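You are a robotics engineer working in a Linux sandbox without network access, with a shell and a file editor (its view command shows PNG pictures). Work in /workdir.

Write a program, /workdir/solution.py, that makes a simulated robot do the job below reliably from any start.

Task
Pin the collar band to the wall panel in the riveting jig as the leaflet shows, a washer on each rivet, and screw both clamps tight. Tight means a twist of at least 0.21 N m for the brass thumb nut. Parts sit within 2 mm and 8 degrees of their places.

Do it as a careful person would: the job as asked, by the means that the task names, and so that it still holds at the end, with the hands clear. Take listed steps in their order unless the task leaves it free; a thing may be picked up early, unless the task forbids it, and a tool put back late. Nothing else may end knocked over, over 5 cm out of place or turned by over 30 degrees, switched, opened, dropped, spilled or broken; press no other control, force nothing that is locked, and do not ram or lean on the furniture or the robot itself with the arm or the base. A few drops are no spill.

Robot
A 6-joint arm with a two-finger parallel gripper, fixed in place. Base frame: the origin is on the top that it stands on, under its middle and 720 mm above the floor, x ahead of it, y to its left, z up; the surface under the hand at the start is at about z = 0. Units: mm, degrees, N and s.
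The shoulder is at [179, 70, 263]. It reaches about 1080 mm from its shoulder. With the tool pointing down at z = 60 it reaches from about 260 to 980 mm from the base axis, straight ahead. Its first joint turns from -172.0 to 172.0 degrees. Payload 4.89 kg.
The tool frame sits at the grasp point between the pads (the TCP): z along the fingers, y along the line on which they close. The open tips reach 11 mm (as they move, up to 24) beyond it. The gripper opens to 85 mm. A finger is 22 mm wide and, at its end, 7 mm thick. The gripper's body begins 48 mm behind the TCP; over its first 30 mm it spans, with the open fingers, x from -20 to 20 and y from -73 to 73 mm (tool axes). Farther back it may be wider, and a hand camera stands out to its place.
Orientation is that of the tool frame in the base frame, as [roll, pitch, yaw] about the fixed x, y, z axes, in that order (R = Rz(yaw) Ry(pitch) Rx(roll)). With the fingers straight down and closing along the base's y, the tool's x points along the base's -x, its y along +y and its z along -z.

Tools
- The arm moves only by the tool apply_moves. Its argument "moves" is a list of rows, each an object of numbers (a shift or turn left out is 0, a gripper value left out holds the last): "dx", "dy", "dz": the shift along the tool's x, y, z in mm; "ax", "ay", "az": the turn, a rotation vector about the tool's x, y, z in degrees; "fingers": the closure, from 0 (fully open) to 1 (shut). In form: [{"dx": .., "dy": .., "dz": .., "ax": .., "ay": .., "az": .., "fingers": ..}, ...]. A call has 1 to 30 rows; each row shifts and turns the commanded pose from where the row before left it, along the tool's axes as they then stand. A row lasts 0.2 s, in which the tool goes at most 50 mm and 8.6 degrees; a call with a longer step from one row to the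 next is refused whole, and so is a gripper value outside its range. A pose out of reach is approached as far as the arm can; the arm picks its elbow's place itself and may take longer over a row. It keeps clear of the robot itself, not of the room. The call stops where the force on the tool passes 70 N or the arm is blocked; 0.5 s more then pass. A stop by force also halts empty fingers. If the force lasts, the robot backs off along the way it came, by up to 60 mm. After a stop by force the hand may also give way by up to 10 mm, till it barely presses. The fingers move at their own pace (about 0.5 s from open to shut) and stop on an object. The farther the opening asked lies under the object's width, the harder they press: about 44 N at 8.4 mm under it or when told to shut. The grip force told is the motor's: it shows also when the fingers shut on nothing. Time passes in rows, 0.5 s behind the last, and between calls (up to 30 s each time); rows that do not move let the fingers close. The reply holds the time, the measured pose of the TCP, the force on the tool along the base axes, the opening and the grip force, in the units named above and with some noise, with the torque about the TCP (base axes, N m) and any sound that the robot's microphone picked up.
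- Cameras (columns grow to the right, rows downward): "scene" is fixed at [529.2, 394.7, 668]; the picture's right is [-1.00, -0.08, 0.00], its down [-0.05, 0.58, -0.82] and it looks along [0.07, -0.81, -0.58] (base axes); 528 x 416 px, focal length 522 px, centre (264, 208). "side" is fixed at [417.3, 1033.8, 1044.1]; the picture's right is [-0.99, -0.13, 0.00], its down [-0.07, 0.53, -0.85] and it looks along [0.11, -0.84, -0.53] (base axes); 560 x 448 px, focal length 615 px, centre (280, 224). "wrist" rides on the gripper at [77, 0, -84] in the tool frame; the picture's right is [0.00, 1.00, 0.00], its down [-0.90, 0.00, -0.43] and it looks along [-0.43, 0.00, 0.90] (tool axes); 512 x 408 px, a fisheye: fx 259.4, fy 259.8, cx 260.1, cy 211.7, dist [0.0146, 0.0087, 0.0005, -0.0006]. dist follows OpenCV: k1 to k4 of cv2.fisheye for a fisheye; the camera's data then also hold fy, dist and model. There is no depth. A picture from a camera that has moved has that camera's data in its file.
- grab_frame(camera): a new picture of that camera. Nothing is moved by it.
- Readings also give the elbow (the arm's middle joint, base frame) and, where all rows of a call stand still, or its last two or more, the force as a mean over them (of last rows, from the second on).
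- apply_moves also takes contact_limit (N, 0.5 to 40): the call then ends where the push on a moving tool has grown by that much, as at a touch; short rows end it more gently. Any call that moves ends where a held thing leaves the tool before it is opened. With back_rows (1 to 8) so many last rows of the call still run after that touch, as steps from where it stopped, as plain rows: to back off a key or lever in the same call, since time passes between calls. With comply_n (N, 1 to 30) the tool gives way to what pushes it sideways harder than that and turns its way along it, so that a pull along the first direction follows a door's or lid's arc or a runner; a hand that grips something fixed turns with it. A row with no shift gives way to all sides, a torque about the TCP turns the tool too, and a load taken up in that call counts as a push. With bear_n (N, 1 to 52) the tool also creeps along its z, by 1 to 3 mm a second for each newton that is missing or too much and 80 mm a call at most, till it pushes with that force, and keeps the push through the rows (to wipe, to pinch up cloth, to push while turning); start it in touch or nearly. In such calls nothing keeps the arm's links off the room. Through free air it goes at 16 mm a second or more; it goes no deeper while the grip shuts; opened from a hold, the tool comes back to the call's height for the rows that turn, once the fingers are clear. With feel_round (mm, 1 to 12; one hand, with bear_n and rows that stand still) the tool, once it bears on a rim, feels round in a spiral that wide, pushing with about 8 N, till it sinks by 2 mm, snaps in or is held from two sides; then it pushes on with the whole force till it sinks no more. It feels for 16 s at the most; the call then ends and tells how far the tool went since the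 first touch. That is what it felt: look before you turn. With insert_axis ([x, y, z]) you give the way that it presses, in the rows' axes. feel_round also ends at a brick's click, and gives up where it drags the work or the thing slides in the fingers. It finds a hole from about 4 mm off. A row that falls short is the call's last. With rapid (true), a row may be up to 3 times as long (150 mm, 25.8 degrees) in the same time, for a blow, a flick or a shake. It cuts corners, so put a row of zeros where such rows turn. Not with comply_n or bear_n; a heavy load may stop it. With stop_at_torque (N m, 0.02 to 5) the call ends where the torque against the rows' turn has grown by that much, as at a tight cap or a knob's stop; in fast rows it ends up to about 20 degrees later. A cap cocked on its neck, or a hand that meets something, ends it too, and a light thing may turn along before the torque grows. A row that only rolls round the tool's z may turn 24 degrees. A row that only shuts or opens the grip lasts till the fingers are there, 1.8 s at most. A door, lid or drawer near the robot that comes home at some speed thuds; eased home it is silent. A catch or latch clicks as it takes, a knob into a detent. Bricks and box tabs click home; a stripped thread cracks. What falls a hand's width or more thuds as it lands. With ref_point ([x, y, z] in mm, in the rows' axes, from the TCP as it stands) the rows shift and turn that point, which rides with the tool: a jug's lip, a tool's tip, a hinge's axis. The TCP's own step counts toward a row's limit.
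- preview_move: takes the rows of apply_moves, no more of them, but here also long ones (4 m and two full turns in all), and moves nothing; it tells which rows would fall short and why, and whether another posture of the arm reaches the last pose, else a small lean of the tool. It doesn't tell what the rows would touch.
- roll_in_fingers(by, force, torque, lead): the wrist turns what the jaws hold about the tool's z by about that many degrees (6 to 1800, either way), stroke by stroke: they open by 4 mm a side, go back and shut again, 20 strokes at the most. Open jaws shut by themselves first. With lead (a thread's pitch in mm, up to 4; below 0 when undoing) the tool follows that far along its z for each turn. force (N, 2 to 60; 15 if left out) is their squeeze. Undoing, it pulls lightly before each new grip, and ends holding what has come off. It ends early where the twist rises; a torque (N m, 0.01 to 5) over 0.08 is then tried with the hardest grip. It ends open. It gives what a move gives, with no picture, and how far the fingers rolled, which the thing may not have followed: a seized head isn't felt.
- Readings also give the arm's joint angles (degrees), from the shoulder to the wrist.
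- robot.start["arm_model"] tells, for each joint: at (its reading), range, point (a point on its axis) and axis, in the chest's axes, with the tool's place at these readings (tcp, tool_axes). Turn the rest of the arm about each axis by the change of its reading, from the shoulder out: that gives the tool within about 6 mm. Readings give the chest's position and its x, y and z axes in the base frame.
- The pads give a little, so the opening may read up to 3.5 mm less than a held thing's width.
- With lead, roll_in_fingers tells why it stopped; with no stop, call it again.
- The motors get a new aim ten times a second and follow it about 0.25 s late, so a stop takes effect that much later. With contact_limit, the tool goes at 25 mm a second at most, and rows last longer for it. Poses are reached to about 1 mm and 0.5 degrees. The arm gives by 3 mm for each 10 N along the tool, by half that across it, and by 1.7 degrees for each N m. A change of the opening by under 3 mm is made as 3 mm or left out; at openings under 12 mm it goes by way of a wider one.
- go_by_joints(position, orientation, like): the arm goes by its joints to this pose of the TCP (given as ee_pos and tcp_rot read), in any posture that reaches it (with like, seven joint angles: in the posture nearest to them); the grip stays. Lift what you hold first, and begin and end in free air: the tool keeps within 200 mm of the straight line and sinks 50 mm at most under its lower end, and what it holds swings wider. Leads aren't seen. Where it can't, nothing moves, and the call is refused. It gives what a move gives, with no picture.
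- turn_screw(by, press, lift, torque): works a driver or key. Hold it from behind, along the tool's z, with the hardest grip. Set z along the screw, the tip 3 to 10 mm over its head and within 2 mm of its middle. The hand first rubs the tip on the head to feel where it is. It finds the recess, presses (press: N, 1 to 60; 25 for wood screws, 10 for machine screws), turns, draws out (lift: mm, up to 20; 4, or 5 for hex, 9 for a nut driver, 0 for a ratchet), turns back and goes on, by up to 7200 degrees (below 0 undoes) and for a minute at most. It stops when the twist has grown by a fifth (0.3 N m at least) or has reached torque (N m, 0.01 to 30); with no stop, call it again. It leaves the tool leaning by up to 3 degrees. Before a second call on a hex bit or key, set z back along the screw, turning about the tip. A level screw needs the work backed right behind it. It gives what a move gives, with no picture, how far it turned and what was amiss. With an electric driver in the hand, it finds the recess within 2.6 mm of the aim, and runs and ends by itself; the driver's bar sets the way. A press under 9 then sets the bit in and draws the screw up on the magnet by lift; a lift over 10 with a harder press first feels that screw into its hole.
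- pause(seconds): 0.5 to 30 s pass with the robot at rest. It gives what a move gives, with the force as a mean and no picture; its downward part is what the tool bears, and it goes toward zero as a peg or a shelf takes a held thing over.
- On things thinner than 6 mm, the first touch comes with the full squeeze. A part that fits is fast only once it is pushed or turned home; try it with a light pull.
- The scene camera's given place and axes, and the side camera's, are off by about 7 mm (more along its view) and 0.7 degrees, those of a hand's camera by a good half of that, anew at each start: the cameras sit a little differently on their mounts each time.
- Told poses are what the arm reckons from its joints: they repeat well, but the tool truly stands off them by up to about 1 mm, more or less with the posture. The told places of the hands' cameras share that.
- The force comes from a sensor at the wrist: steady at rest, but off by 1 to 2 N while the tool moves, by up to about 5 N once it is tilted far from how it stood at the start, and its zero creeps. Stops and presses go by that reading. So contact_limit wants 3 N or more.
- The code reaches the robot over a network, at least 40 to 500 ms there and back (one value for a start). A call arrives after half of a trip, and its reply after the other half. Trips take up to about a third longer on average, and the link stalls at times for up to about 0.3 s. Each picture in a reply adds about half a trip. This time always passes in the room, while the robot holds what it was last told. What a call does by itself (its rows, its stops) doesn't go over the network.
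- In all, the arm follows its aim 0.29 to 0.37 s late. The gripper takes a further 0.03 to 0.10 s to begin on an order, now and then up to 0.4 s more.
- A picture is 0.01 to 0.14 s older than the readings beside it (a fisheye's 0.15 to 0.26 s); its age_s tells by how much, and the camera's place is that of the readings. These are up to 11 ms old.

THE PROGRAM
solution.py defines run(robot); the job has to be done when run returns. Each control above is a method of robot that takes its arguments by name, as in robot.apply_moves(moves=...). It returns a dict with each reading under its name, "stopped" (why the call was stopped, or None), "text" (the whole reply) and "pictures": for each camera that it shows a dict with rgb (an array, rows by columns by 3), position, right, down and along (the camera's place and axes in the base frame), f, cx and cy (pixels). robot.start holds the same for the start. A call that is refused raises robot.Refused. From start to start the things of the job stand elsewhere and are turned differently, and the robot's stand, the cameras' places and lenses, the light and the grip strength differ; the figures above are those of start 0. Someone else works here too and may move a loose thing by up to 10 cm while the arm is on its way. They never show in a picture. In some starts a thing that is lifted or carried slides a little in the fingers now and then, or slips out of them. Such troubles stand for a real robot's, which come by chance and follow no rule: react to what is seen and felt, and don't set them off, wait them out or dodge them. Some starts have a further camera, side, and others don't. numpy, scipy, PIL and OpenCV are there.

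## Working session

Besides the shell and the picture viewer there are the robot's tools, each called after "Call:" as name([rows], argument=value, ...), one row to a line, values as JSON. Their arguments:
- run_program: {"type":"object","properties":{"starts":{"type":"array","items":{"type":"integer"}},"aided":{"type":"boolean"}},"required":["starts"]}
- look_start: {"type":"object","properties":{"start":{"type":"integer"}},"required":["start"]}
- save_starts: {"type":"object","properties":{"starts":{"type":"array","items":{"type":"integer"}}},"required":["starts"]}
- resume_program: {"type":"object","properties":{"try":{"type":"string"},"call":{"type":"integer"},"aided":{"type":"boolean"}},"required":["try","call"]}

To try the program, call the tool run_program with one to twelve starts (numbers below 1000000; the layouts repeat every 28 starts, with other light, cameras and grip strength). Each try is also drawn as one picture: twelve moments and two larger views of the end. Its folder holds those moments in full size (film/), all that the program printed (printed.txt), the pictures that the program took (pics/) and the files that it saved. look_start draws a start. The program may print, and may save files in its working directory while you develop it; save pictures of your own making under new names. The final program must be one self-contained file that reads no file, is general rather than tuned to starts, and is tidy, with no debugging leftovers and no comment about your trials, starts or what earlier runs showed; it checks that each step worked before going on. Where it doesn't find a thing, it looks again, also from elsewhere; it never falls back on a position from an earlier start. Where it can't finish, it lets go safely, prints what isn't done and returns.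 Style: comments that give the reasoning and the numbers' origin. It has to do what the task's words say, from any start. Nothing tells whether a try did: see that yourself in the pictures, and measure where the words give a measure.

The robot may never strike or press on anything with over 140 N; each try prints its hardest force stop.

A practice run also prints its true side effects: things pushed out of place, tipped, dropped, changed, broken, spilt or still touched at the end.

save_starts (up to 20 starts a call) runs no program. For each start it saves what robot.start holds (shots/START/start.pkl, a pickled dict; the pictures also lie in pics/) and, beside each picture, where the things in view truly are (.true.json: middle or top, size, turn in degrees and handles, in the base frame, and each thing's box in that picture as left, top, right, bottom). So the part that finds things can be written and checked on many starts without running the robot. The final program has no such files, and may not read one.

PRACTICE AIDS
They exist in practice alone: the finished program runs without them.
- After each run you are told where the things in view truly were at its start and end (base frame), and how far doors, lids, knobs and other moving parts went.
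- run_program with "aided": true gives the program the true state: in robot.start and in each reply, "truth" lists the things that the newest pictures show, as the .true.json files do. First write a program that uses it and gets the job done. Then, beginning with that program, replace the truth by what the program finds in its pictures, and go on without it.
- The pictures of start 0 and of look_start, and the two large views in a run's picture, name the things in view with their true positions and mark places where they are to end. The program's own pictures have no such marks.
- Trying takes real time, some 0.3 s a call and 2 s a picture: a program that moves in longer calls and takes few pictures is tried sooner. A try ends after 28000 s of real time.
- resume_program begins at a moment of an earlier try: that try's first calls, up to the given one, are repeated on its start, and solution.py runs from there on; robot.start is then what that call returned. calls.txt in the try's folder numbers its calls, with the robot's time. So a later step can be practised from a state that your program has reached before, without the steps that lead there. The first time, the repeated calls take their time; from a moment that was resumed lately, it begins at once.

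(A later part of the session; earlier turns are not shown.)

```bash
cd /workdir && cat src/25_shapes.py src/50_cell.py
```

```text
# ---------------------------------------------------------------------------
# Shapes: convex solids that serve for finding, for hiding and for keeping clear
# ---------------------------------------------------------------------------

class Solid:
    """A convex body between two rings of corners, anticlockwise as seen from above."""

    def __init__(self, low, high):
        self.low, self.high = np.array(low, float), np.array(high, float)
        self.round = len(low) > 8
        sides = unit(np.cross(np.roll(self.low, -1, 0) - self.low, self.high - self.low))
        self.normals = np.vstack([sides, -Z, Z])
        self.offsets = np.einsum("ij,ij->i", self.normals, np.vstack([self.low, self.low[:1], self.high[:1]]))
        self.corners = np.vstack([self.low, self.high])
        self.middle = self.corners.mean(0)
        self.radius = np.linalg.norm(self.corners - self.middle, axis=1).max()
        self.box = self.corners.min(0), self.corners.max(0)

    def distance(self, points):
        """Below zero inside; outside, never more than the true distance."""
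        return (points @ self.normals.T - self.offsets).max(-1)

    def entry(self, eye, rays):
        """How far each ray runs till it enters the body; infinity if it passes by or only grazes."""
        rate = rays @ self.normals.T
        cross = (self.offsets - 0.05 - self.normals @ eye) / np.where(np.abs(rate) < 1e-9, 1e-9, rate)
        enter = np.where(rate <= -1e-9, cross, 0).max(1)
        return np.where(enter < np.where(rate > -1e-9, cross, np.inf).min(1), enter, np.inf)

    def edges(self, step):
        """Rows of (point, direction, the normals of both faces, is it a crease)."""
        count = len(self.low)
        for i in range(count):
            j = (i + 1) % count
            for a, b, other, crease in ((self.low[i], self.low[j], -2, True), (self.high[i], self.high[j], -1, True),
                                        (self.low[i], self.high[i], (i - 1) % count, not self.round)):
                for k in fractions(np.linalg.norm(b - a), step):
                    yield a + k * (b - a), unit(b - a), self.normals[i], self.normals[other], crease

    def skin(self, step):
        """Rows of (point, normal, area)."""
        count = len(self.low)
        for i in range(count):
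            j = (i + 1) % count
            for (a, b, c, d), face in (((self.low[i], self.low[j], self.high[i], self.high[j]), i),
                                       ((self.low[i], self.low[j], *[self.low.mean(0)] * 2), -2),
                                       ((self.high[i], self.high[j], *[self.high.mean(0)] * 2), -1)):
                along, across = fractions(np.linalg.norm(b - a), step), fractions(np.linalg.norm(c + d - a - b) / 2, step)
                for s, t in itertools.product(along, across):
                    near, far = a + s * (b - a), c + s * (d - c)
                    area = np.linalg.norm(np.cross(b - a + t * (d - c - b + a), far - near))
                    yield near + t * (far - near), self.normals[face], area / len(along) / len(across)


def inside(points, box, margin):
    return np.all((points > box[0] - margin) & (points < box[1] + margin), axis=-1)


def fractions(length, step):
    count = max(1, round(length / step))
    return (np.arange(count) + 0.5) / count


def ring(x, y, z, radius, count=20):
    """A polygon whose sides' middles lie on the circle."""
    a = np.arange(count) * 2 * np.pi / count
    return np.column_stack([np.cos(a), np.sin(a), 0 * a]) * radius / np.cos(np.pi / count) + (x, y, z)


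def post(x, y, z0, z1, radius, top_radius=None):
    return Solid(ring(x, y, z0, radius), ring(x, y, z1, top_radius or radius))


def prism(outline, z0, z1):
    return Solid([(*p, z0) for p in outline], [(*p, z1) for p in outline])


def block(x0, x1, y0, y1, z0, z1):
    return prism([(x0, y0), (x1, y0), (x1, y1), (x0, y1)], z0, z1)


def mark(corners, step=3.0):
    """Edge rows of a closed line drawn on an upper face: a hole's rim, a painted patch."""
    corners = np.array(corners, float)
    return [(a + k * (b - a), unit(b - a), Z, Z, True)
            for a, b in zip(corners, np.roll(corners, -1, 0)) for k in fractions(np.linalg.norm(b - a), step)]


class Shape:
    """Solids and marks, sampled into the edges that a camera can see, and the colours that it shows."""

    def __init__(self, name, solids, colours=(), marks=(), step=3.0):
        self.name, self.solids, self.colours = name, solids, colours
        self.corners = np.vstack([s.corners for s in solids])
        self.box = self.corners.min(0), self.corners.max(0)
        self.middle = np.mean(self.box, axis=0)
        self.radius = np.linalg.norm(self.corners - self.middle, axis=1).max()
        rows = [row for s in solids for row in s.edges(step)] + list(marks)
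        self.edge, self.direction, self.face_a, self.face_b, self.crease = map(np.array, zip(*rows))

    def distance(self, points):
        return np.min([s.distance(points) for s in self.solids], axis=0)


class Part(Shape):
    """A loose part's shape. Its frame lies in the middle of its underside, under its (middle) hole.

    paint(point, normal) gives the colour at a place, bore is the radius of a hole that one sees
    through, and rests are the angles by which it can lie tipped about its y axis on a flat top."""

    def __init__(self, name, solids, colours, marks, step, paint=None, bore=0.0, rests=(0,)):
        super().__init__(name, solids, colours, marks, step)
        self.round, self.rests = solids[0].round, rests
        skin, normal, area = map(np.array, zip(*[row for s in solids for row in s.skin(step / 3)]))
        area[(self.distance(skin + 0.1 * normal) <= 0) | (np.hypot(skin[:, 0], skin[:, 1]) < bore)] = 0
        chosen = np.searchsorted(np.cumsum(area), fractions(160, 1) * area.sum())   # 160 points of equal share
        self.skin, self.normal, self.area = skin[chosen], normal[chosen], area.sum() / 160
        self.paint = np.array([paint(p, n) if paint else colours[0] for p, n in zip(self.skin, self.normal)])


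class Thing:
    """A shape somewhere in the base frame; how well its edges fitted, and whether it rests on a level top."""

    def __init__(self, shape, where, fit=1.0, rests=False):
        self.shape, self.pose, self.fit, self.rests = shape, where, fit, rests

    @property
    def middle(self):
        return carry(self.pose, self.shape.middle)

    @property
    def tilt(self):
        return angle(self.pose[:3, 2], Z)

    def nudged(self, six):
        """The thing shifted along its own axes and turned about its middle."""
        return Thing(self.shape, self.pose @ shift(*self.shape.middle) @ nudge(six) @ shift(*-self.shape.middle))

    def entry(self, eye, rays):
        eye, rays = carry(inverse(self.pose), eye), rays @ self.pose[:3, :3]
        depth = np.full(len(rays), np.inf)
        for s in self.shape.solids:
            tangent = np.sum((s.middle - eye) ** 2) - s.radius ** 2   # only rays within its sphere can meet it
            near = np.flatnonzero(rays @ (s.middle - eye) > (np.sqrt(tangent) if tangent > 0 else -np.inf))
            if len(near):
                depth[near] = np.minimum(depth[near], s.entry(eye, rays[near]))
        return depth

    def hides(self, points, eye):
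        return self.entry(eye, unit(points - eye)) < np.linalg.norm(points - eye, axis=1) - 0.2

    def clearance(self, points, within):
        """The least distance of any of the points, or within if that is less."""
        points = carry(inverse(self.pose), points)
        points = points[inside(points, self.shape.box, within)]
        for s in self.shape.solids:
            near = inside(points, s.box, within)
            if near.any():
                within = max(min(within, s.distance(points[near]).min()), 0.0)
        return within

    def gap_to(self, other, within):
        """The same between two things: where convex bodies meet, an edge of one enters the other."""
        if self.shape.radius < other.shape.radius:
            return other.gap_to(self, within)
        if not inside(carry(inverse(self.pose), other.middle), self.shape.box, other.shape.radius + within):
            return within
        within = self.clearance(carry(other.pose, other.shape.edge), within)
        return other.clearance(carry(self.pose, self.shape.edge), within)


# The kit's dimensions, measured from close pictures to about 0.2 mm. The board's frame lies on
# the bench under the jig's middle pocket: x along the pockets towards the washer pegs, y towards
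# the leaflet. Where the board is, and where any loose part is, is found anew in each run.
BOARD_TOP, JIG_TOP, POCKET_FLOOR, SHEET = 12.0, 30.0, 27.6, 1.4
POCKETS = np.arange(-2, 3) * 40.0
PEGS = 297.3 + np.arange(-2, 3) * 46.0
STUDS, STUD_TOP = (-123.0, 123.0), 55.0
RIVET_LENGTH, WASHER_THICK, CLAMP_HIGH, NUT_HIGH = 21.0, 1.6, 14.0, 15.0
COPPER, BRASS, RED, BLACK, GROUND, STEEL, WOOD = range(7)
ANY_COLOUR = tuple(range(7))


def holes(z, radius):
    return [row for x in POCKETS for row in mark(ring(x, 0, z, radius, 12))]


BENCH = Shape("bench", [block(-700, 1200, -400, 400, -30, 0)], step=2000)
WALLS = Shape("walls", [block(-900, 1800, 400, 900, 0, 1500), block(-1200, -685, -900, 900, 0, 1500)], ANY_COLOUR, step=2000)
# The leaflet leans back by 30 degrees. Its frame lies under its sheet's lower right corner, which is 6 mm high.
LEAFLET = Shape("leaflet", [Solid([(-460, -4, 0), (0.5, -4, 0), (0.5, 200, 0), (-460, 200, 0)],
                                  [(-460, 152, 270), (0.5, 152, 270), (0.5, 200, 270), (-460, 200, 270)])], ANY_COLOUR, step=20)
BOARD = Shape("board", [block(-420, 420, -116, 184, 0, BOARD_TOP)], step=10)
JIG = Shape("jig", [block(-155, 155, -40, 75, BOARD_TOP, JIG_TOP)], (STEEL,), step=5)
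POSTS = Shape("studs and guide pins", [post(x, 0, JIG_TOP, STUD_TOP, 4) for x in STUDS]
              + [post(x, y, JIG_TOP, 37, 2.5) for x in (-143.7, 143.7) for y in (-14.2, 14.2)], (STEEL, BLACK), step=5)
WOODWORK = Shape("cups, pegs and rails", [post(x, 59.5, BOARD_TOP, 20, 10.4) for x in PEGS]
                 + [s for x in PEGS for s in (post(x, 4.5, BOARD_TOP, 24, 5), post(x, 4.5, 24, 28, 2.6))]
                 + [s for x in (235.3, 360.3) for s in (post(x, 129.4, BOARD_TOP, 20, 9), post(x, 129.4, 20, 26, 3.2))]
                 + [post(x, 141, BOARD_TOP, 19, 3.2) for x in (-44, 46)]
                 + [block(x - 5, x + 5, -25, 160, BOARD_TOP, 20) for x in (-357.5, -238)], (WOOD,), step=8)
# What is only a matter of colour: the board's wooden sides, the jig's red label and the board's white one.
TRIM = [Shape("sides", [block(x - 0.3, x + 0.3, -116, 184, 0, BOARD_TOP) for x in (-420, 420)]
              + [block(-420, 420, y - 0.3, y + 0.3, 0, BOARD_TOP) for y in (-116, 184)], (WOOD,), step=2000),
        Shape("label", [block(-50, 50, -40.3, -39, 14, 28)], (RED, COPPER), step=2000),
        Shape("lettering", [block(-415, -320, -114, -92, 11, 12.2)], (STEEL,), step=2000)]
# The robot's own stand, in the base frame: plate, column and camera mast.
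STAND = Shape("stand", [block(-130, 157, -217, 142, 0, 103), post(60, 0, 100, 330, 80), post(-90, -172, 100, 1200, 45)],
              ANY_COLOUR, step=100)

RIVET = Part("rivet", [post(0, 0, 0, 1.5, 6), post(0, 0, 1.5, 19, 3), post(0, 0, 19, RIVET_LENGTH, 3, 2)], (COPPER,), (), 2,
             rests=(0, 100))
WASHER = Part("washer", [post(0, 0, 0, WASHER_THICK, 8)], (COPPER,), mark(ring(0, 0, WASHER_THICK, 3.6, 12)), 2, bore=3.6)
NUT = Part("nut", [post(0, 0, 4, NUT_HIGH, 13.7), post(0, 0, 0, 4, 6.5)], (BRASS, BLACK), mark(ring(0, 0, NUT_HIGH, 4.2, 12)), 3,
           bore=4.2, rests=(0, 180))
CLAMP = Part("clamp", [prism([(-27, -11), (15, -11), (24.6, -5.6), (24.6, 5.6), (15, 11), (-27, 11)], 3, CLAMP_HIGH),
                       block(-27, -19, -11, 11, 0, 3)], (BLACK, RED),
             mark(ring(0, 0, CLAMP_HIGH, 4.25, 12)) + mark([(15.3, -9, CLAMP_HIGH), (15.3, 9, CLAMP_HIGH)], 4), 3,
             lambda p, n: RED if p[0] > 15.3 and n[2] > 0.5 else BLACK, rests=(3.5,))
PANEL = Part("panel", [block(-110, 110, -14, 69, 0, SHEET), block(-110, 110, 67.5, 69, SHEET, 16.5)], (COPPER,),
             holes(SHEET, 3.25), 6)
BAND = Part("band", [block(-110, 110, -21, 13, 0, SHEET), block(-110, 110, -21, -19.5, SHEET, 14)], (COPPER,),
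            holes(SHEET, 3.25), 6)
SHEETS = PANEL, BAND


@functools.lru_cache(maxsize=None)
def hand_shape(gap):
    """The hand in the tool frame. All behind the fingers is drawn about 5 mm too large."""
    tip, half = tip_reach(gap), gap / 2
    paired = [(11, half, half + 8, tip - 38, tip), (8, half, half + 13.5, tip - 40, tip - 10),   # pad, bracket
              (14, half, half + 14, tip - 52, tip - 37), (20, 0, half + 33, -80, tip - 44),      # knuckle, links
              (20, 0, 73, -80, -48)]
    solids = [block(-x, x, *sorted((side * y0, side * y1)), z0, z1) for x, y0, y1, z0, z1 in paired for side in (-1, 1)]
    return Shape("hand", solids + [post(0, 0, -200, -74, 45), block(-67, -38, -25, 25, -135, -70),   # body, side box
                                   block(38, 106, -25, 25, -135, -74)], step=5)                      # camera


# ---------------------------------------------------------------------------
# The cell: what is where, and how to move and look without touching it
# ---------------------------------------------------------------------------

def rows_between(a, b):
    """About how many rows it takes from one pose to another."""
    return max(np.linalg.norm(b[:3, 3] - a[:3, 3]) / Arm.ROW_MM, np.linalg.norm(turn_of(inverse(a) @ b)) / Arm.ROW_DEG)


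OVER_JIG = 0, 17, JIG_TOP + 1
# Two rounds of places to look at, on the board's frame; the second lies between and round the first.
SURVEYS = (((-300, 100), (-280, -40), (-60, -50), (170, -50), (360, -50), (360, 140), (170, 140), (-60, 140)),
           ((-170, 130), (-170, -110), (50, -130), (260, -130), (450, -100), (450, 60), (270, 50), (440, 220), (260, 220),
            (50, 200)))


class Cell:
    def __init__(self, robot):
        self.robot, self.arm = robot, Arm(robot)
        self.mount = np.eye(4)   # the hand camera's true place in its told frame
        self.board = None
        self.leaflet = shift(-45, 190)   # on the board's frame; till it is found, as far out as it could stand
        self.fixtures, self.loose, self.seated = [], [], []
        self.load = None         # the part in the fingers, in the tool frame
        wrist = robot.start["pictures"]["wrist"]
        self.eye = carry(inverse(self.arm.pose), wrist["position"])

    def set_board(self, board):
        self.board = board
        self.fixtures = ([Thing(BENCH, board), Thing(WALLS, board), Thing(LEAFLET, board @ self.leaflet)]
                         + [Thing(shape, board) for shape in (BOARD, JIG, POSTS, WOODWORK)] + [Thing(STAND, np.eye(4))])

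    @property
    def things(self):
        return self.fixtures + self.seated + self.loose

    def room(self, t, gap, within, load=None):
        """The clearance of the hand and its load at a pose; 0 if the arm can't stand there."""
        solved = self.arm.solve(t)
        if solved is None:
            return 0.0
        # The links are up to 55 mm in radius, and nothing on the bench but the leaflet is over 65 mm high.
        links = np.linspace(solved[1][:, 0], solved[1][:, 1], 6).reshape(-1, 3)
        if links[:, 2].min() < 120 or any(thing.clearance(links, 60) < 60 for thing in self.fixtures[1:3]):
            return 0.0
        for mover in [Thing(hand_shape(round(gap)), t)] + ([Thing(load.shape, t @ load.pose)] if load else []):
            for thing in self.things:
                if within > 0:
                    within = mover.gap_to(thing, within)
        return within

    def route(self, goal):
        """Legs of poses to the goal that keep clear of everything: direct, else over a higher way."""
        start, gap = self.arm.pose, self.arm.gap
        need = 0.7 * min(self.room(t, gap, 14, self.load) for t in (start, goal))
        over_jig = carry(self.board, OVER_JIG)[:2]
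        far = np.linalg.norm((goal - start)[:2, 3]) > 70   # on long ways, pass over parts that are not known yet
        for height, detour in itertools.product((85 * far, 105, 130, 200, 350), (False, True)):
            high = [raised(t, max(height - t[2, 3], 0)) for t in (start, goal)]
            if detour:
                high.insert(1, pose((*over_jig, max(height, 130)), hand_down(heading(goal[:3, 0]))[:3, :3]))
            stops = [start, *high, goal]
            legs = [self.arm.path(a, b) for a, b in zip(stops, stops[1:]) if not np.allclose(a, b)]
            if all(legs) and all(self.room(t, gap, need, self.load) >= need for t in halved(sum(legs, [start]))[1:-1]):
                return legs
        return None

    def travel(self, goal):
        legs = self.route(goal)
        if legs is None:
            raise Trouble("there is no free way for the hand")
        self.arm.follow([t for leg in legs for t in leg + leg[-1:]], rest=1)
        if np.linalg.norm(self.arm.pose[:3, 3] - goal[:3, 3]) > 4:
            raise Trouble("the hand fell short of its goal")

    def picture(self):
        return View(self.robot.grab_frame(camera="wrist")["pictures"]["wrist"], self.arm.pose, self.arm.gap, self.mount)

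    def look_at(self, point, distance, unlike=(), yaws=range(0, 360, 15), sights=((20, 0), (12, 28), (12, -28), (-8, 0))):
        """A picture of the point from the nearest free place that differs from the earlier views.

        A sight is where the point lies for the camera: degrees towards the fingers and sideways."""
        start, options = self.arm.pose, []
        for yaw, pitch, (inward, sideways) in itertools.product(yaws, (0, -20, 20, 40), sights):
            sight = carry(turn(-Y * inward) @ turn(X * sideways), Z)
            t = shift(*point) @ hand_down(yaw + heading(self.board[:3, 0]), pitch) @ shift(*-(self.eye + distance * sight))
            direction = t[:3, :3] @ sight
            apart = min([angle(direction, point - view.eye) for view in unlike], default=90)
            options.append((rows_between(start, t) + max(35 - apart, 0) + max(angle(direction, -Z) - 35, 0)
                            + abs(pitch) / 10 + abs(inward - 20) / 20, t))
        for _, t in sorted(options, key=lambda option: option[0]):
            in_sight = not any(thing.hides(point[None], carry(t, self.eye))[0] for thing in self.fixtures[:5])
            if in_sight and self.room(t, self.arm.gap, 15, self.load) >= 15 and self.route(t):
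                self.travel(t)
                return self.picture()
        return None

    def find_board(self):
        """Finds the board and the hand camera's error, then the leaflet and the loose parts."""
        pictures = self.robot.start["pictures"]
        for _ in range(3):
            views = self.measure_jig([View(pictures["scene"]), View(pictures["wrist"], self.arm.pose, self.arm.gap)])
            if views:
                break
            pictures = {name: self.robot.grab_frame(camera=name)["pictures"][name] for name in ("scene", "wrist")}
        else:
            raise Trouble("the jig is not to be seen")
        around = self.survey(SURVEYS[0])
        self.calibrate(views + around, (5, 3, 2, 1.5))
        self.leaflet = search_leaflet(views + around, self.board)
        self.set_board(self.board)
        self.scan(views[1:] + around, self.board[:3, 3], 900)

    def measure_jig(self, glimpses):
        """Finds the jig roughly in these views, then exactly from above and from three sides.

        Returns the new views, or None if its edges don't bear it out: a true fit has nine tenths of
        them, a false one a tenth."""
        self.set_board(search_board(glimpses, (100, 0), 900, np.arange(0, 360, 3), 10))
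        views = [self.look_at(carry(self.board, OVER_JIG), 380, sights=[(12, 0)], yaws=(90, 270))]
        if views[0] is None:
            return None
        for cell, reach, yaws in ((5, 90, np.arange(-8, 8.1, 1)), (2, 10, np.arange(-1, 1.1, 0.5))):
            self.set_board(search_board(views, self.board[:2, 3], reach, heading(self.board[:3, 0]) + yaws, cell))
        facing = heading(self.board[:3, :3].T @ self.arm.pose[:3, 0])
        onward = 90 if self.arm.state["joint angles"][6] > 0 else -90   # the way in which the last joint has room
        for k in range(3):
            views += filter(None, [self.look_at(carry(self.board, OVER_JIG), 210, sights=[(15, 0)], yaws=[facing + k * onward])])
        return views if np.mean(self.calibrate(views, (16, 12, 8, 5, 3, 2, 1.5))) > 0.6 else None

    def survey(self, spots):
        """Pictures of the board and the bench round it."""
        views = []
        for x, y in spots:
            point = carry(self.board, (x, y, 20))
            views.append(self.look_at(point, 250, sights=[(8, 0)], yaws=(90, 270)) or self.look_at(point, 250))
        return [view for view in views if view]

    def calibrate(self, views, reaches):
        """Fits the board's place and the camera's mount. Each view may be off by the arm's 0.3 mm."""
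        def arrange(n):
            things = [Thing(s, self.board @ nudge(n[:6])) for s in (JIG, POSTS)]
            return [(things[0], view, shift(*own) @ view.told @ self.mount @ nudge(n[6:12]), things[1:])
                    for view, own in zip(views, n[12:].reshape(-1, 3))]

        numbers, shares = fit_edges(arrange, [10, 10, 0, 0, 0, 3, 4, 4, 6, 0.5, 0.5, 0.5] + [0.3] * 3 * len(views), reaches)
        self.set_board(self.board @ nudge(numbers[:6]))
        self.mount = self.mount @ nudge(numbers[6:12])
        for view in views:
            view.mount(self.mount)
        return shares

    def scan(self, views, middle, radius):
        """Replaces what is known of the loose parts round a point by what the views show there."""
        def within(point):
            return (np.linalg.norm((point - middle)[:2]) < radius
                    and inside(carry(inverse(self.board), point), ((-560, -280, -5), (560, 340, 80)), np.zeros(3)))

        self.loose = [thing for thing in self.loose if not within(thing.middle)
                      or not any(view.shows(thing.middle[None] + 3 * Z, self.fixtures)[0] for view in views)]
        known = self.things + [Thing(shape, self.board) for shape in TRIM]
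        for view in views:
            take_tint(view, self.board, known)
        found = find_parts(views, known, within, 2 if radius > 200 else 12)
        self.loose += found
        return found


def halved(poses):
    """The poses, with one half way between each two."""
    middles = [pose((a[:3, 3] + b[:3, 3]) / 2, a[:3, :3]) for a, b in zip(poses, poses[1:])]
    return [t for pair in zip(poses, middles) for t in pair] + poses[-1:]
```

```bash
cd /workdir && cat src/60_grasps.py src/70_handling.py
```

```text
# ---------------------------------------------------------------------------
# Choosing how to take a part and where to bring it
# ---------------------------------------------------------------------------

# A way to pinch a part, in its own frame: the point between the pads, the directions in which they
# may close, the width there, how far the fingertips go below the point, how far the point lies
# towards the camera (which then sees the part past the pads), the tilts about the closing line at
# which the part can be laid down (None: only as it lay), and a cost.
Pinch = collections.namedtuple("Pinch", "point across width depth forward lays cost spare", defaults=(4.5,))
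ROUND = [carry(turn(Z * a), X) for a in range(0, 360, 15)]
LENGTHWISE = carry(turn(-Y * 100), X)   # the level direction from head to tip of a lying rivet
PINCHES = {
    RIVET: [Pinch((0, 0, z), ROUND, 6, depth, forward, (0, 100, -100), cost) for z, depth, forward, cost in
            ((15, 6.5, 4, 0), (17, 4.5, 5, 2), (13, 3.1, 0, 3), (15, 2.7, 0, 6), (18, 2.2, 0, 12), (17, 2.3, 7, 16), (17, 2.3, -7, 16))]
    + [Pinch((0, 0, 17), ROUND, 6, 2.3, 0, (0, 100, -100), 30, 2.6)]
    + [Pinch((0, 0, 0.75), ROUND, 12, 4, forward, (None,), 40, spare) for forward in (0, 7, -7) for spare in (4.5, 2.6)]
    + [Pinch((0, 0, 10.3), (LENGTHWISE, -LENGTHWISE), 22, 3.8, forward, (None,), 50) for forward in (0, 7, -7)],
    WASHER: [Pinch((0, 0, 0.8), ROUND, 16.3, 7.5, 2, (0,), 0)],
    NUT: [Pinch((0, 0, z), ROUND, 27.4, depth, 0, (0, 90, -90), cost)
          for z, depth, cost in ((9.5, 4.5, 0), (12, 4.5, 4), (9.5, 2.5, 5), (12, 2, 12))],
    CLAMP: [Pinch((x, 0, z), (Y, -Y), 22, depth, 0, (0,), abs(x + 3) + cost)
            for x in (-3, 5, -12, -20) for z, depth, cost in ((8.5, 4.5, 0), (11, 3, 8))]
    + [Pinch((-1.2, 0, 8.5), (X, -X), 51.6, 4.5, forward, (0, 90, -90), 40 + abs(forward)) for forward in (0, 6, -6)],
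    PANEL: [Pinch((x, 68.25, 11), (Y, -Y), SHEET, 7.5, 0, (0,), abs(x) / 2) for x in range(-80, 81, 20)],
    BAND: [Pinch((x, -20.25, 9.5), (Y, -Y), SHEET, 6, 0, (0,), abs(x) / 2) for x in range(-80, 81, 10)],
}
PITCHES = -40, 56   # beyond these the camera, or the box opposite it, hangs lower than the fingertips
WASHER_DROP = 8.5   # the fingertips reach under a washer, so it is let go this much above its seat
HOVER = 32.0        # from this high the camera sees the part under the fingertips

# hand is the tool's pose at the grasp; goal is the part's pose where it is let go, its seat if final.
Plan = collections.namedtuple("Plan", "pinch hand goal final")


def opening(pinch):
    """The gap for taking and letting go."""
    return max(pinch.width + 2 * pinch.spare, 11)


def grasps(thing):
    """(cost, pinch, tool pose) for every way of taking a thing, whether there is room or not."""
    for pinch in PINCHES[thing.shape]:
        for y in np.array(pinch.across) @ thing.pose[:3, :3].T:
            if abs(y[2]) > 0.6:
                continue
            z = unit(y * y[2] - Z)
            plumb = pose(carry(thing.pose, pinch.point), np.column_stack([np.cross(y, z), y, z]))
            own = heading((-thing.pose[:3, 2] @ z, -thing.pose[:3, 2] @ plumb[:3, 0]))
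            for pitch in [own] + [p for p in (0, 15, -15, 25, -30, 35, 42, 48, 55) if abs(p - own) > 8]:
                if PITCHES[0] <= pitch <= PITCHES[1]:
                    # A pitched pad dips a corner. The point then lies in the middle of that corner.
                    sine, cosine = abs(np.sin(np.radians(pitch))), np.cos(np.radians(pitch))
                    from_side = min(pinch.depth / (2 * sine + 1e-9), 11)
                    from_tip = (pinch.depth - from_side * sine) / cosine
                    x = pinch.forward if abs(pitch) < 10 else np.sign(pitch) * (from_side - 11)
                    hand = plumb @ turn(Y * pitch) @ shift(-x, 0, from_tip - tip_reach(pinch.width))
                    yield pinch.cost + abs(pitch - own) / 2 + max(-pitch, 0) / 2 + 20 * abs(y[2]), pinch, hand


def fit_cost(cell, hand, pinch):
    """Infinite if the open hand can't come straight down to this pose; else more for less room."""
    if cell.arm.solve(hand, 12) is None or cell.arm.solve(raised(hand, HOVER + 20), 12) is None:
        return np.inf
    room = 4.0
    for height in (2, 12, HOVER):
        room = cell.room(raised(hand, height), opening(pinch), room)
        if room < 2:
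            return np.inf
    return 5 * (4 - room) + max(abs(cell.arm.solve(hand)[0][5]) - 120, 0) / 10


def cheapest(options, extra):
    """The options (cost, ...) with extra(option) added, in order; that is worked out only as needed."""
    waiting = []
    for option in sorted(options, key=lambda option: option[0]) + [(np.inf,)]:
        waiting.sort(key=lambda entry: entry[0])
        while waiting and waiting[0][0] <= option[0]:
            yield waiting.pop(0)
        cost = option[0] + extra(option) if np.isfinite(option[0]) else np.inf
        if np.isfinite(cost):
            waiting.append((cost, *option[1:]))


def seating(cell, thing, pinch, hand, seat):
    """The seat, spun to suit the hand if the part is round; None if it can't be reached with this grasp."""
    shape, back = thing.shape, inverse(thing.pose) @ hand
    askew = angle(back[:3, 2], -Z)
    if askew > {NUT: 1, PANEL: 60, BAND: 60}.get(shape, 31) or thing.tilt > (10 if shape.round else 40):
        return None
    seat = raised(seat, WASHER_DROP * (shape is WASHER))
    goals = [seat @ turn(Z * a) for a in (range(0, 360, 15) if shape.round else (0,))]
    options = [(np.linalg.norm(turn_of(inverse(hand) @ goal @ back)) / 40, goal) for goal in goals]
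    for _, goal in cheapest(options, lambda option: fit_cost(cell, option[1] @ back, pinch)):
        return goal
    return None


def free_spots(cell, thing):
    """Places on the board or the bench where the thing can lie well clear of all else, nearest first."""
    others = [other for other in cell.things[1:] if other is not thing and other.shape is not BOARD]
    spots = [carry(cell.board, (x, y, BOARD_TOP if -116 < y < 184 else 0))
             for x in range(-380, 381, 40) for y in (-190, -85, 105, 130, 155, 250)]
    margin = 30 + (0 if thing.shape in SHEETS else thing.shape.radius)
    for spot in sorted(spots, key=lambda spot: np.linalg.norm(spot - thing.middle)):
        if 380 < np.linalg.norm((spot - cell.arm.hub)[:2]) < 800 \
                and all(other.clearance(spot[None] + 6 * Z, margin) >= margin for other in others):
            yield spot


def laying(thing, pinch, hand, lay):
    """How to set a thing so held on level ground with that tilt: (cost, the hand's pose over the spot).

    It may be let go up to 4 mm high and 26 degrees short of that tilt (a rivet rights itself from 38);
    else the cost is infinite."""
    hold = inverse(hand) @ thing.pose
    wanted = np.degrees(np.arcsin(hand[2, 0])) if lay is None else wrap(lay - heading((-hold[2, 2], -hold[0, 2])))
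    pitch = np.clip(wanted, PITCHES[0] + 6, PITCHES[1] - 6)
    over = hand_down(0, pitch) @ shift(*-carry(hold, thing.shape.middle))
    lowest = carry(over @ hold, thing.shape.corners)[:, 2].min()
    drop = max(lowest + 0.5 - carry(over, hand_shape(round(pinch.width)).corners)[:, 2].min(), 0)
    cost = abs(wanted - pitch) + 4 * drop + 100 * (lay != 0) if abs(wanted - pitch) < 26 and drop < 4 else np.inf
    return cost, raised(over, drop - lowest)


def lying_places(cell, thing, pinch, hand, over, spots):
    """The poses that the thing gets at those spots where the hand has room to set it down."""
    back = inverse(thing.pose) @ hand
    for spot in spots:
        options = [(abs(wrap(yaw - heading(hand[:3, 0]))) / 30, shift(*spot) @ turn(Z * yaw) @ over) for yaw in range(0, 360, 30)]
        for _, there in cheapest(options, lambda option: fit_cost(cell, option[1], pinch)):
            lifted = Thing(thing.shape, raised(there @ inverse(back), 6))
            if all(lifted.gap_to(other, 5) >= 5 for other in cell.things if other is not thing):
                yield there @ inverse(back)


def plans(cell, thing, seat, ahead=False):
    """Ways to bring a thing on, best first: straight to its seat; else upright to a free spot, to be
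    taken anew there; else on its side to a free spot from where it can be stood up."""
    options = [(cost + rows_between(cell.arm.pose, hand) / 6, pinch, hand) for cost, pinch, hand in grasps(thing)]
    if ahead:
        options = [option for option in options if 0 in option[1].lays and np.isfinite(laying(thing, *option[1:], 0)[0])]
    usable = {}

    def kind(hand):
        """Grasps that differ only in a round part's spin lead to the same places."""
        return tuple(np.round((inverse(hand) @ thing.pose)[:3, 2 * thing.shape.round:] * 5).astype(int).flat)

    def extra(option):
        _, pinch, hand = option
        shut = Thing(hand_shape(round(pinch.width + 1.6)), hand)   # the pads must meet the part at the pinch alone
        if kind(hand) in usable or shut.clearance(carry(thing.pose, thing.shape.edge), 1) == 0:
            return np.inf
        return fit_cost(cell, hand, pinch)

    for cost, pinch, hand in cheapest(options, extra):
        if kind(hand) not in usable:
            usable[kind(hand)] = cost, pinch, hand
            goal = None if seat is None else seating(cell, thing, pinch, hand, seat)
            if goal is not None:
                yield Plan(pinch, hand, goal, True)
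    spots = list(itertools.islice(free_spots(cell, thing), 8))
    ways = [(cost + more, lay, pinch, hand, over) for cost, pinch, hand in usable.values()
            for lay in pinch.lays[:1 if ahead else None] for more, over in [laying(thing, pinch, hand, lay)] if np.isfinite(more)]
    for _, lay, pinch, hand, over in sorted(ways, key=lambda way: way[0])[:12]:
        for goal in itertools.islice(lying_places(cell, thing, pinch, hand, over, spots), 12):
            if lay == 0 or next(plans(cell, Thing(thing.shape, goal), seat, True), None):
                yield Plan(pinch, hand, goal, False)
                break


# ---------------------------------------------------------------------------
# Handling one part
# ---------------------------------------------------------------------------

LEAD = 1.25         # the pitch of the M8 studs
TORQUE = 0.32       # half as much again as the 0.21 N m that count as tight, for the sensor's error
NUT_ENTRY = 3.5     # a nut drops this far over the stud's end before the thread meets
SEARCH = (0, 0), (0, 0), (0.7, 0), (-0.7, 0), (0, 0.7), (0, -0.7)   # aims for one attempt after the other


def entry_height(shape, goal):
    """How far above its goal a part meets what guides it: the pocket's rim, the rivets' tips, the stud's end."""
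    guide = JIG_TOP if shape is RIVET else STUD_TOP if shape in (CLAMP, NUT) else POCKET_FLOOR + RIVET_LENGTH
    return guide - goal[2, 3] - 3 * (shape is CLAMP)   # the clamp's hole begins 3 mm above its heel


def guided_points(shape):
    """The points of a part that have to meet their counterparts: the end holes, the clamp's hole and tail."""
    return [(-80, 0, 0), (80, 0, 0)] if shape in SHEETS else [(0, 0, 0), (-21, 0, 0)] if shape is CLAMP else [(0, 0, 0), (0, 0, 20)]


class Hand(Cell):
    def __init__(self, robot):
        super().__init__(robot)
        self.pinch = self.origin = self.empty_gap = None   # how the load is held, and where it came from
        self.touched = False   # whether the present try may have moved anything

    def inspect(self, thing):
        """The thing as close pictures from two sides show it, or from three if it doesn't stand."""
        views, sheet = [], thing.shape in SHEETS
        for count in range(3):
            views += filter(None, [self.look_at(thing.middle + 4 * Z, 215 if sheet else 160, views)])
            if count and views:
                same = [t for t in self.scan(views, thing.middle, 80 if sheet else 40) if t.shape is thing.shape]
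                if not same:
                    raise Trouble(f"the {thing.shape.name} is not where it was seen")
                thing = min(same, key=lambda other: np.linalg.norm(other.middle - thing.middle))
                if thing.rests and thing.tilt < 10:
                    break
        return thing

    def take(self, thing, plan):
        """Takes a part, after a last look from straight over the grasp, and lifts it."""
        arm, name = self.arm, thing.shape.name
        arm.open_to(opening(plan.pinch))
        self.travel(raised(plan.hand, HOVER))
        seen, share = fit_level(thing, [self.picture()], [other for other in self.things if other is not thing])
        note("confirm", np.round(seen.middle - thing.middle, 1), round(share, 2), round(thing.fit, 2))
        if share < 0.55 * thing.fit:
            raise Trouble(f"the {name} is no longer where it was")
        hand, self.touched = seen.pose @ inverse(thing.pose) @ plan.hand, True
        tips = [(x, 0, tip_reach(plan.pinch.width)) for x in (-11, 11)] + [(0, 0, 0)]
        if not arm.lower(raised(hand, 9), 3, 6, tips):
            arm.settle(raised(hand, 3), tips)
            arm.lower(hand, 1, 4, tips)
        note("down", arm.state["stopped"], np.round((inverse(hand) @ arm.pose)[:3, 3], 1))
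        if arm.over(hand) > 1.8:
            raise Trouble(f"the fingers met something beside the {name}")
        off = (inverse(arm.pose) @ hand)[:3, 3] * (1, 0, 1)   # the pads centre the part along y
        asked = plan.pinch.width - 2.8 if thing.shape is WASHER else 0   # a hard grip on its rim may flip a washer
        arm.open_to(asked)
        note("shut", arm.gap, arm.state["grasp_force"], arm.state["contact_force"])
        if not max(plan.pinch.width - 3.5, asked + 0.6 + (asked > 0)) < arm.gap < plan.pinch.width + 2:
            raise Trouble(f"the fingers shut to {arm.gap:.0f} mm on the {name}")
        self.loose.remove(thing)
        self.load = Thing(thing.shape, shift(*off) @ inverse(hand) @ seen.pose)
        self.pinch, self.origin, self.empty_gap = plan.pinch, seen.pose, (asked + arm.gap) / 2
        arm.lift(HOVER)
        self.check_grip()

    def holds(self):
        return self.load is not None and self.empty_gap < self.arm.gap < self.pinch.width + 2

    def check_grip(self):
        if not self.holds():
            raise Trouble(f"the {self.load.shape.name} slipped out of the fingers")

    def check_load(self, view):
        """Fits the part in the fingers, where its weight may have drawn it down.

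        One view can't tell that from a shift towards the camera. The grasp is good to half a
        millimetre, so whatever goes beyond that is put down to a slide."""
        shape, centre = self.load.shape, shift(*carry(self.load.pose, self.pinch.point))
        centre[:3, :3] = bend(Z, view.hand[:3, :3].T @ -Z)[:3, :3]
        fits = []
        for slide in np.arange(5) * 1.7:
            def held(n):
                return Thing(shape, centre @ shift(z=slide) @ nudge(n) @ inverse(centre) @ self.load.pose)

            if shape in SHEETS:   # they are long and heavy, and may swing about the closing line as well
                slack, reaches = (1.5, 0.5, 1, 1.5, 3.5 if slide else 1.5, 1), (5, 4, 3, 2, 1.5) if slide else (3, 2, 1.5)
            else:
                slack, reaches = (0.3, 0.2, 0.8, 0.3, 0.5, 0.3) if slide else (0.5, 0.2, 0.2, 0.3, 0.5, 0.3), (3, 2, 1.5)
            numbers, (share,) = fit_edges(lambda n: [(Thing(shape, view.hand @ held(n).pose), view, view.camera, self.things)],
                                          slack, reaches)
            fits.append((share - 0.08 * (slide > 0) - 0.15 * max(numbers[0] - 0.5, 0), held(numbers)))
            note("  slide", round(slide, 1), np.round(numbers, 1), round(share, 2)) if share < 0.5 or slide == 0 else 0
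        merit, load = max(fits, key=lambda fit: fit[0])
        note("load", np.round(load.middle - self.load.middle, 1), round(merit, 2), truth_off(self, load))
        if merit < 0.22:
            raise Trouble(f"the {shape.name} has shifted in the fingers")
        self.load = load

    def anchor(self, view):
        """How far the jig stands off its reckoned place as this view sees it: the arm errs with its posture."""
        marks = [thing for thing in self.fixtures if thing.shape in (JIG, POSTS)]
        others = self.things + ([Thing(self.load.shape, view.hand @ self.load.pose)] if self.load else [])

        def arrange(n):
            return [(Thing(t.shape, shift(*n) @ t.pose), view, view.camera, [o for o in others if o is not t]) for t in marks]

        numbers, shares = fit_edges(arrange, (0.6, 0.6, 0.3), (3, 2, 1.5))
        note("anchor", np.round(self.board[:3, :3].T @ numbers, 2), np.round(shares, 2))
        return shift(*numbers)

    def aim(self, goal):
        """The hand's pose that brings the load to the goal. A round load keeps the spin that it has."""
        if self.load.shape.round:
            now = self.arm.pose @ self.load.pose
            goal = pose(goal[:3, 3], (bend(now[:3, 2], goal[:3, 2]) @ now)[:3, :3])
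        return goal @ inverse(self.load.pose)

    def release(self):
        """Lets go and lifts the hand clear; returns the part as it was let go."""
        thing, self.load = Thing(self.load.shape, self.arm.pose @ self.load.pose), None
        self.arm.open_to(max(opening(self.pinch), self.arm.gap))
        self.arm.lift(HOVER)
        return thing

    def set_down(self, goal):
        """Lowers the load at that pose till it touches, and lets go."""
        hand, points = goal @ inverse(self.load.pose), carry(self.load.pose, guided_points(self.load.shape))
        self.travel(raised(hand, HOVER))
        if not self.arm.lower(raised(hand, 10), 3, 5, points):
            self.arm.lower(raised(hand, -1), 1, 3, points)
        note("set down", round(self.arm.over(hand), 1), bool(self.arm.state["stopped"]))
        self.loose.append(self.release())

    def insert(self, goal):
        """Brings the load over its goal, sights it and the jig in one picture, and lowers it till it sits."""
        arm, shape = self.arm, self.load.shape
        entry = entry_height(shape, goal)
        self.travel(raised(goal @ inverse(self.load.pose), entry + 12))
        for attempt, offset in enumerate(SEARCH):
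            self.check_grip()
            view = self.picture()
            self.check_load(view)
            hand = self.aim(shift(*self.board[:3, :2] @ offset) @ self.anchor(view) @ goal)
            points = carry(self.load.pose, guided_points(shape))
            arm.go(arm.spare_turn(raised(hand, entry + 8), points))
            arm.settle(raised(hand, entry + 2), points)
            note("off", np.round((carry(arm.pose, points) - carry(hand, points))[:, :2] @ self.board[:2, :2], 1).tolist())
            arm.lower(raised(hand, 0 if shape is WASHER else -1.5), 1, 4, points)
            self.check_grip()
            note("in", round(arm.over(hand), 1), "of", round(entry, 1), bool(arm.state["stopped"]), arm.state["contact_force"])
            sank = False
            if shape in (CLAMP, NUT) and arm.over(hand) > entry - 2:
                # The stud's end is blunt and bears the push, so the hand may feel round for the hole.
                sank = "sank" in (arm.send([{}] * 2, bear_n=8, feel_round=3, insert_axis=(-arm.pose[2, :3]).tolist()) or "")
                if shape is CLAMP and sank:
                    arm.lower(pose(arm.pose[:3, 3] - Z * (arm.over(hand) + 1.5), arm.pose[:3, :3]), 1, 6, points)
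                self.check_grip()
                note("felt", round(arm.over(hand), 1), np.round((arm.pose - hand)[:2, 3] @ self.board[:2, :2], 1), arm.state["stopped"])
            # A part that has slid down unseen touches early. A pocket is no deeper than such a slide,
            # so a rivet that touches early again and again is taken to be in it.
            early = {NUT: entry - 2, RIVET: 1.2 * (attempt + 1), WASHER: 4}.get(shape, 5)
            if arm.over(hand) < early or shape is NUT and sank:
                return
            arm.lift(entry + 12 - arm.over(hand))
        raise Trouble(f"the {shape.name} did not go on")

    def roll(self, degrees, **options):
        """Turns the nut in the fingers; returns the turns made and whether the twist ended it."""
        stopped = self.arm.call(self.robot.roll_in_fingers, by=degrees, force=15, lead=np.sign(degrees) * LEAD, **options)
        note("roll", self.arm.state["fingers rolled"], round(self.arm.pose[2, 3], 1), stopped, np.round(self.arm.state["tcp_rot"], 1))
        return abs(self.arm.state["fingers rolled"]) / 360, "twist" in (stopped or "")

    def screw(self, seat):
        """Runs the held nut down its stud and tightens it, setting the hand true after each two turns.

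        It is tight if the torque is reached twice, after as many turns as the thread is long. Else
        it is screwed off again."""
        arm = self.arm
        nut = arm.pose @ self.load.pose
        thread, turns = STUD_TOP - NUT_ENTRY - seat[2, 3], 0.0
        level = seat[2, 3] + arm.pose[2, 3] - nut[2, 3]
        for _ in range(6):
            rolled, tight = self.roll(720, torque=TORQUE)
            turns += rolled
            arm.go(shift(*nut[:2, 3], level + max(nut[2, 3] - seat[2, 3] - LEAD * turns, 0)) @ hand_down(heading(arm.pose[:3, 0])))
            if tight and self.roll(45, torque=TORQUE)[1]:
                if LEAD * turns > thread - 2:
                    return
                break
        self.roll(-min(360 * turns + 360, 1800), torque=2 * TORQUE)
        arm.open_to(0)
        raise Trouble("the nut did not run down its stud")

    def sits(self, thing, views):
        """Do the views show the thing within 2 mm of its seat?"""
        others = [other for other in self.things if other is not thing]
        for view in views:
            expected = Thing(thing.shape, self.anchor(view) @ thing.pose)
            seen, share = fit_level(expected, [view], others, (3, 2, 1.5))
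            off = np.abs(carry(seen.pose, guided_points(thing.shape)) - carry(expected.pose, guided_points(thing.shape))).max()
            note("sits", thing.shape.name, round(off, 1), round(share, 2))
            if share > 0.45 and off < 2:
                return True
        return False
```

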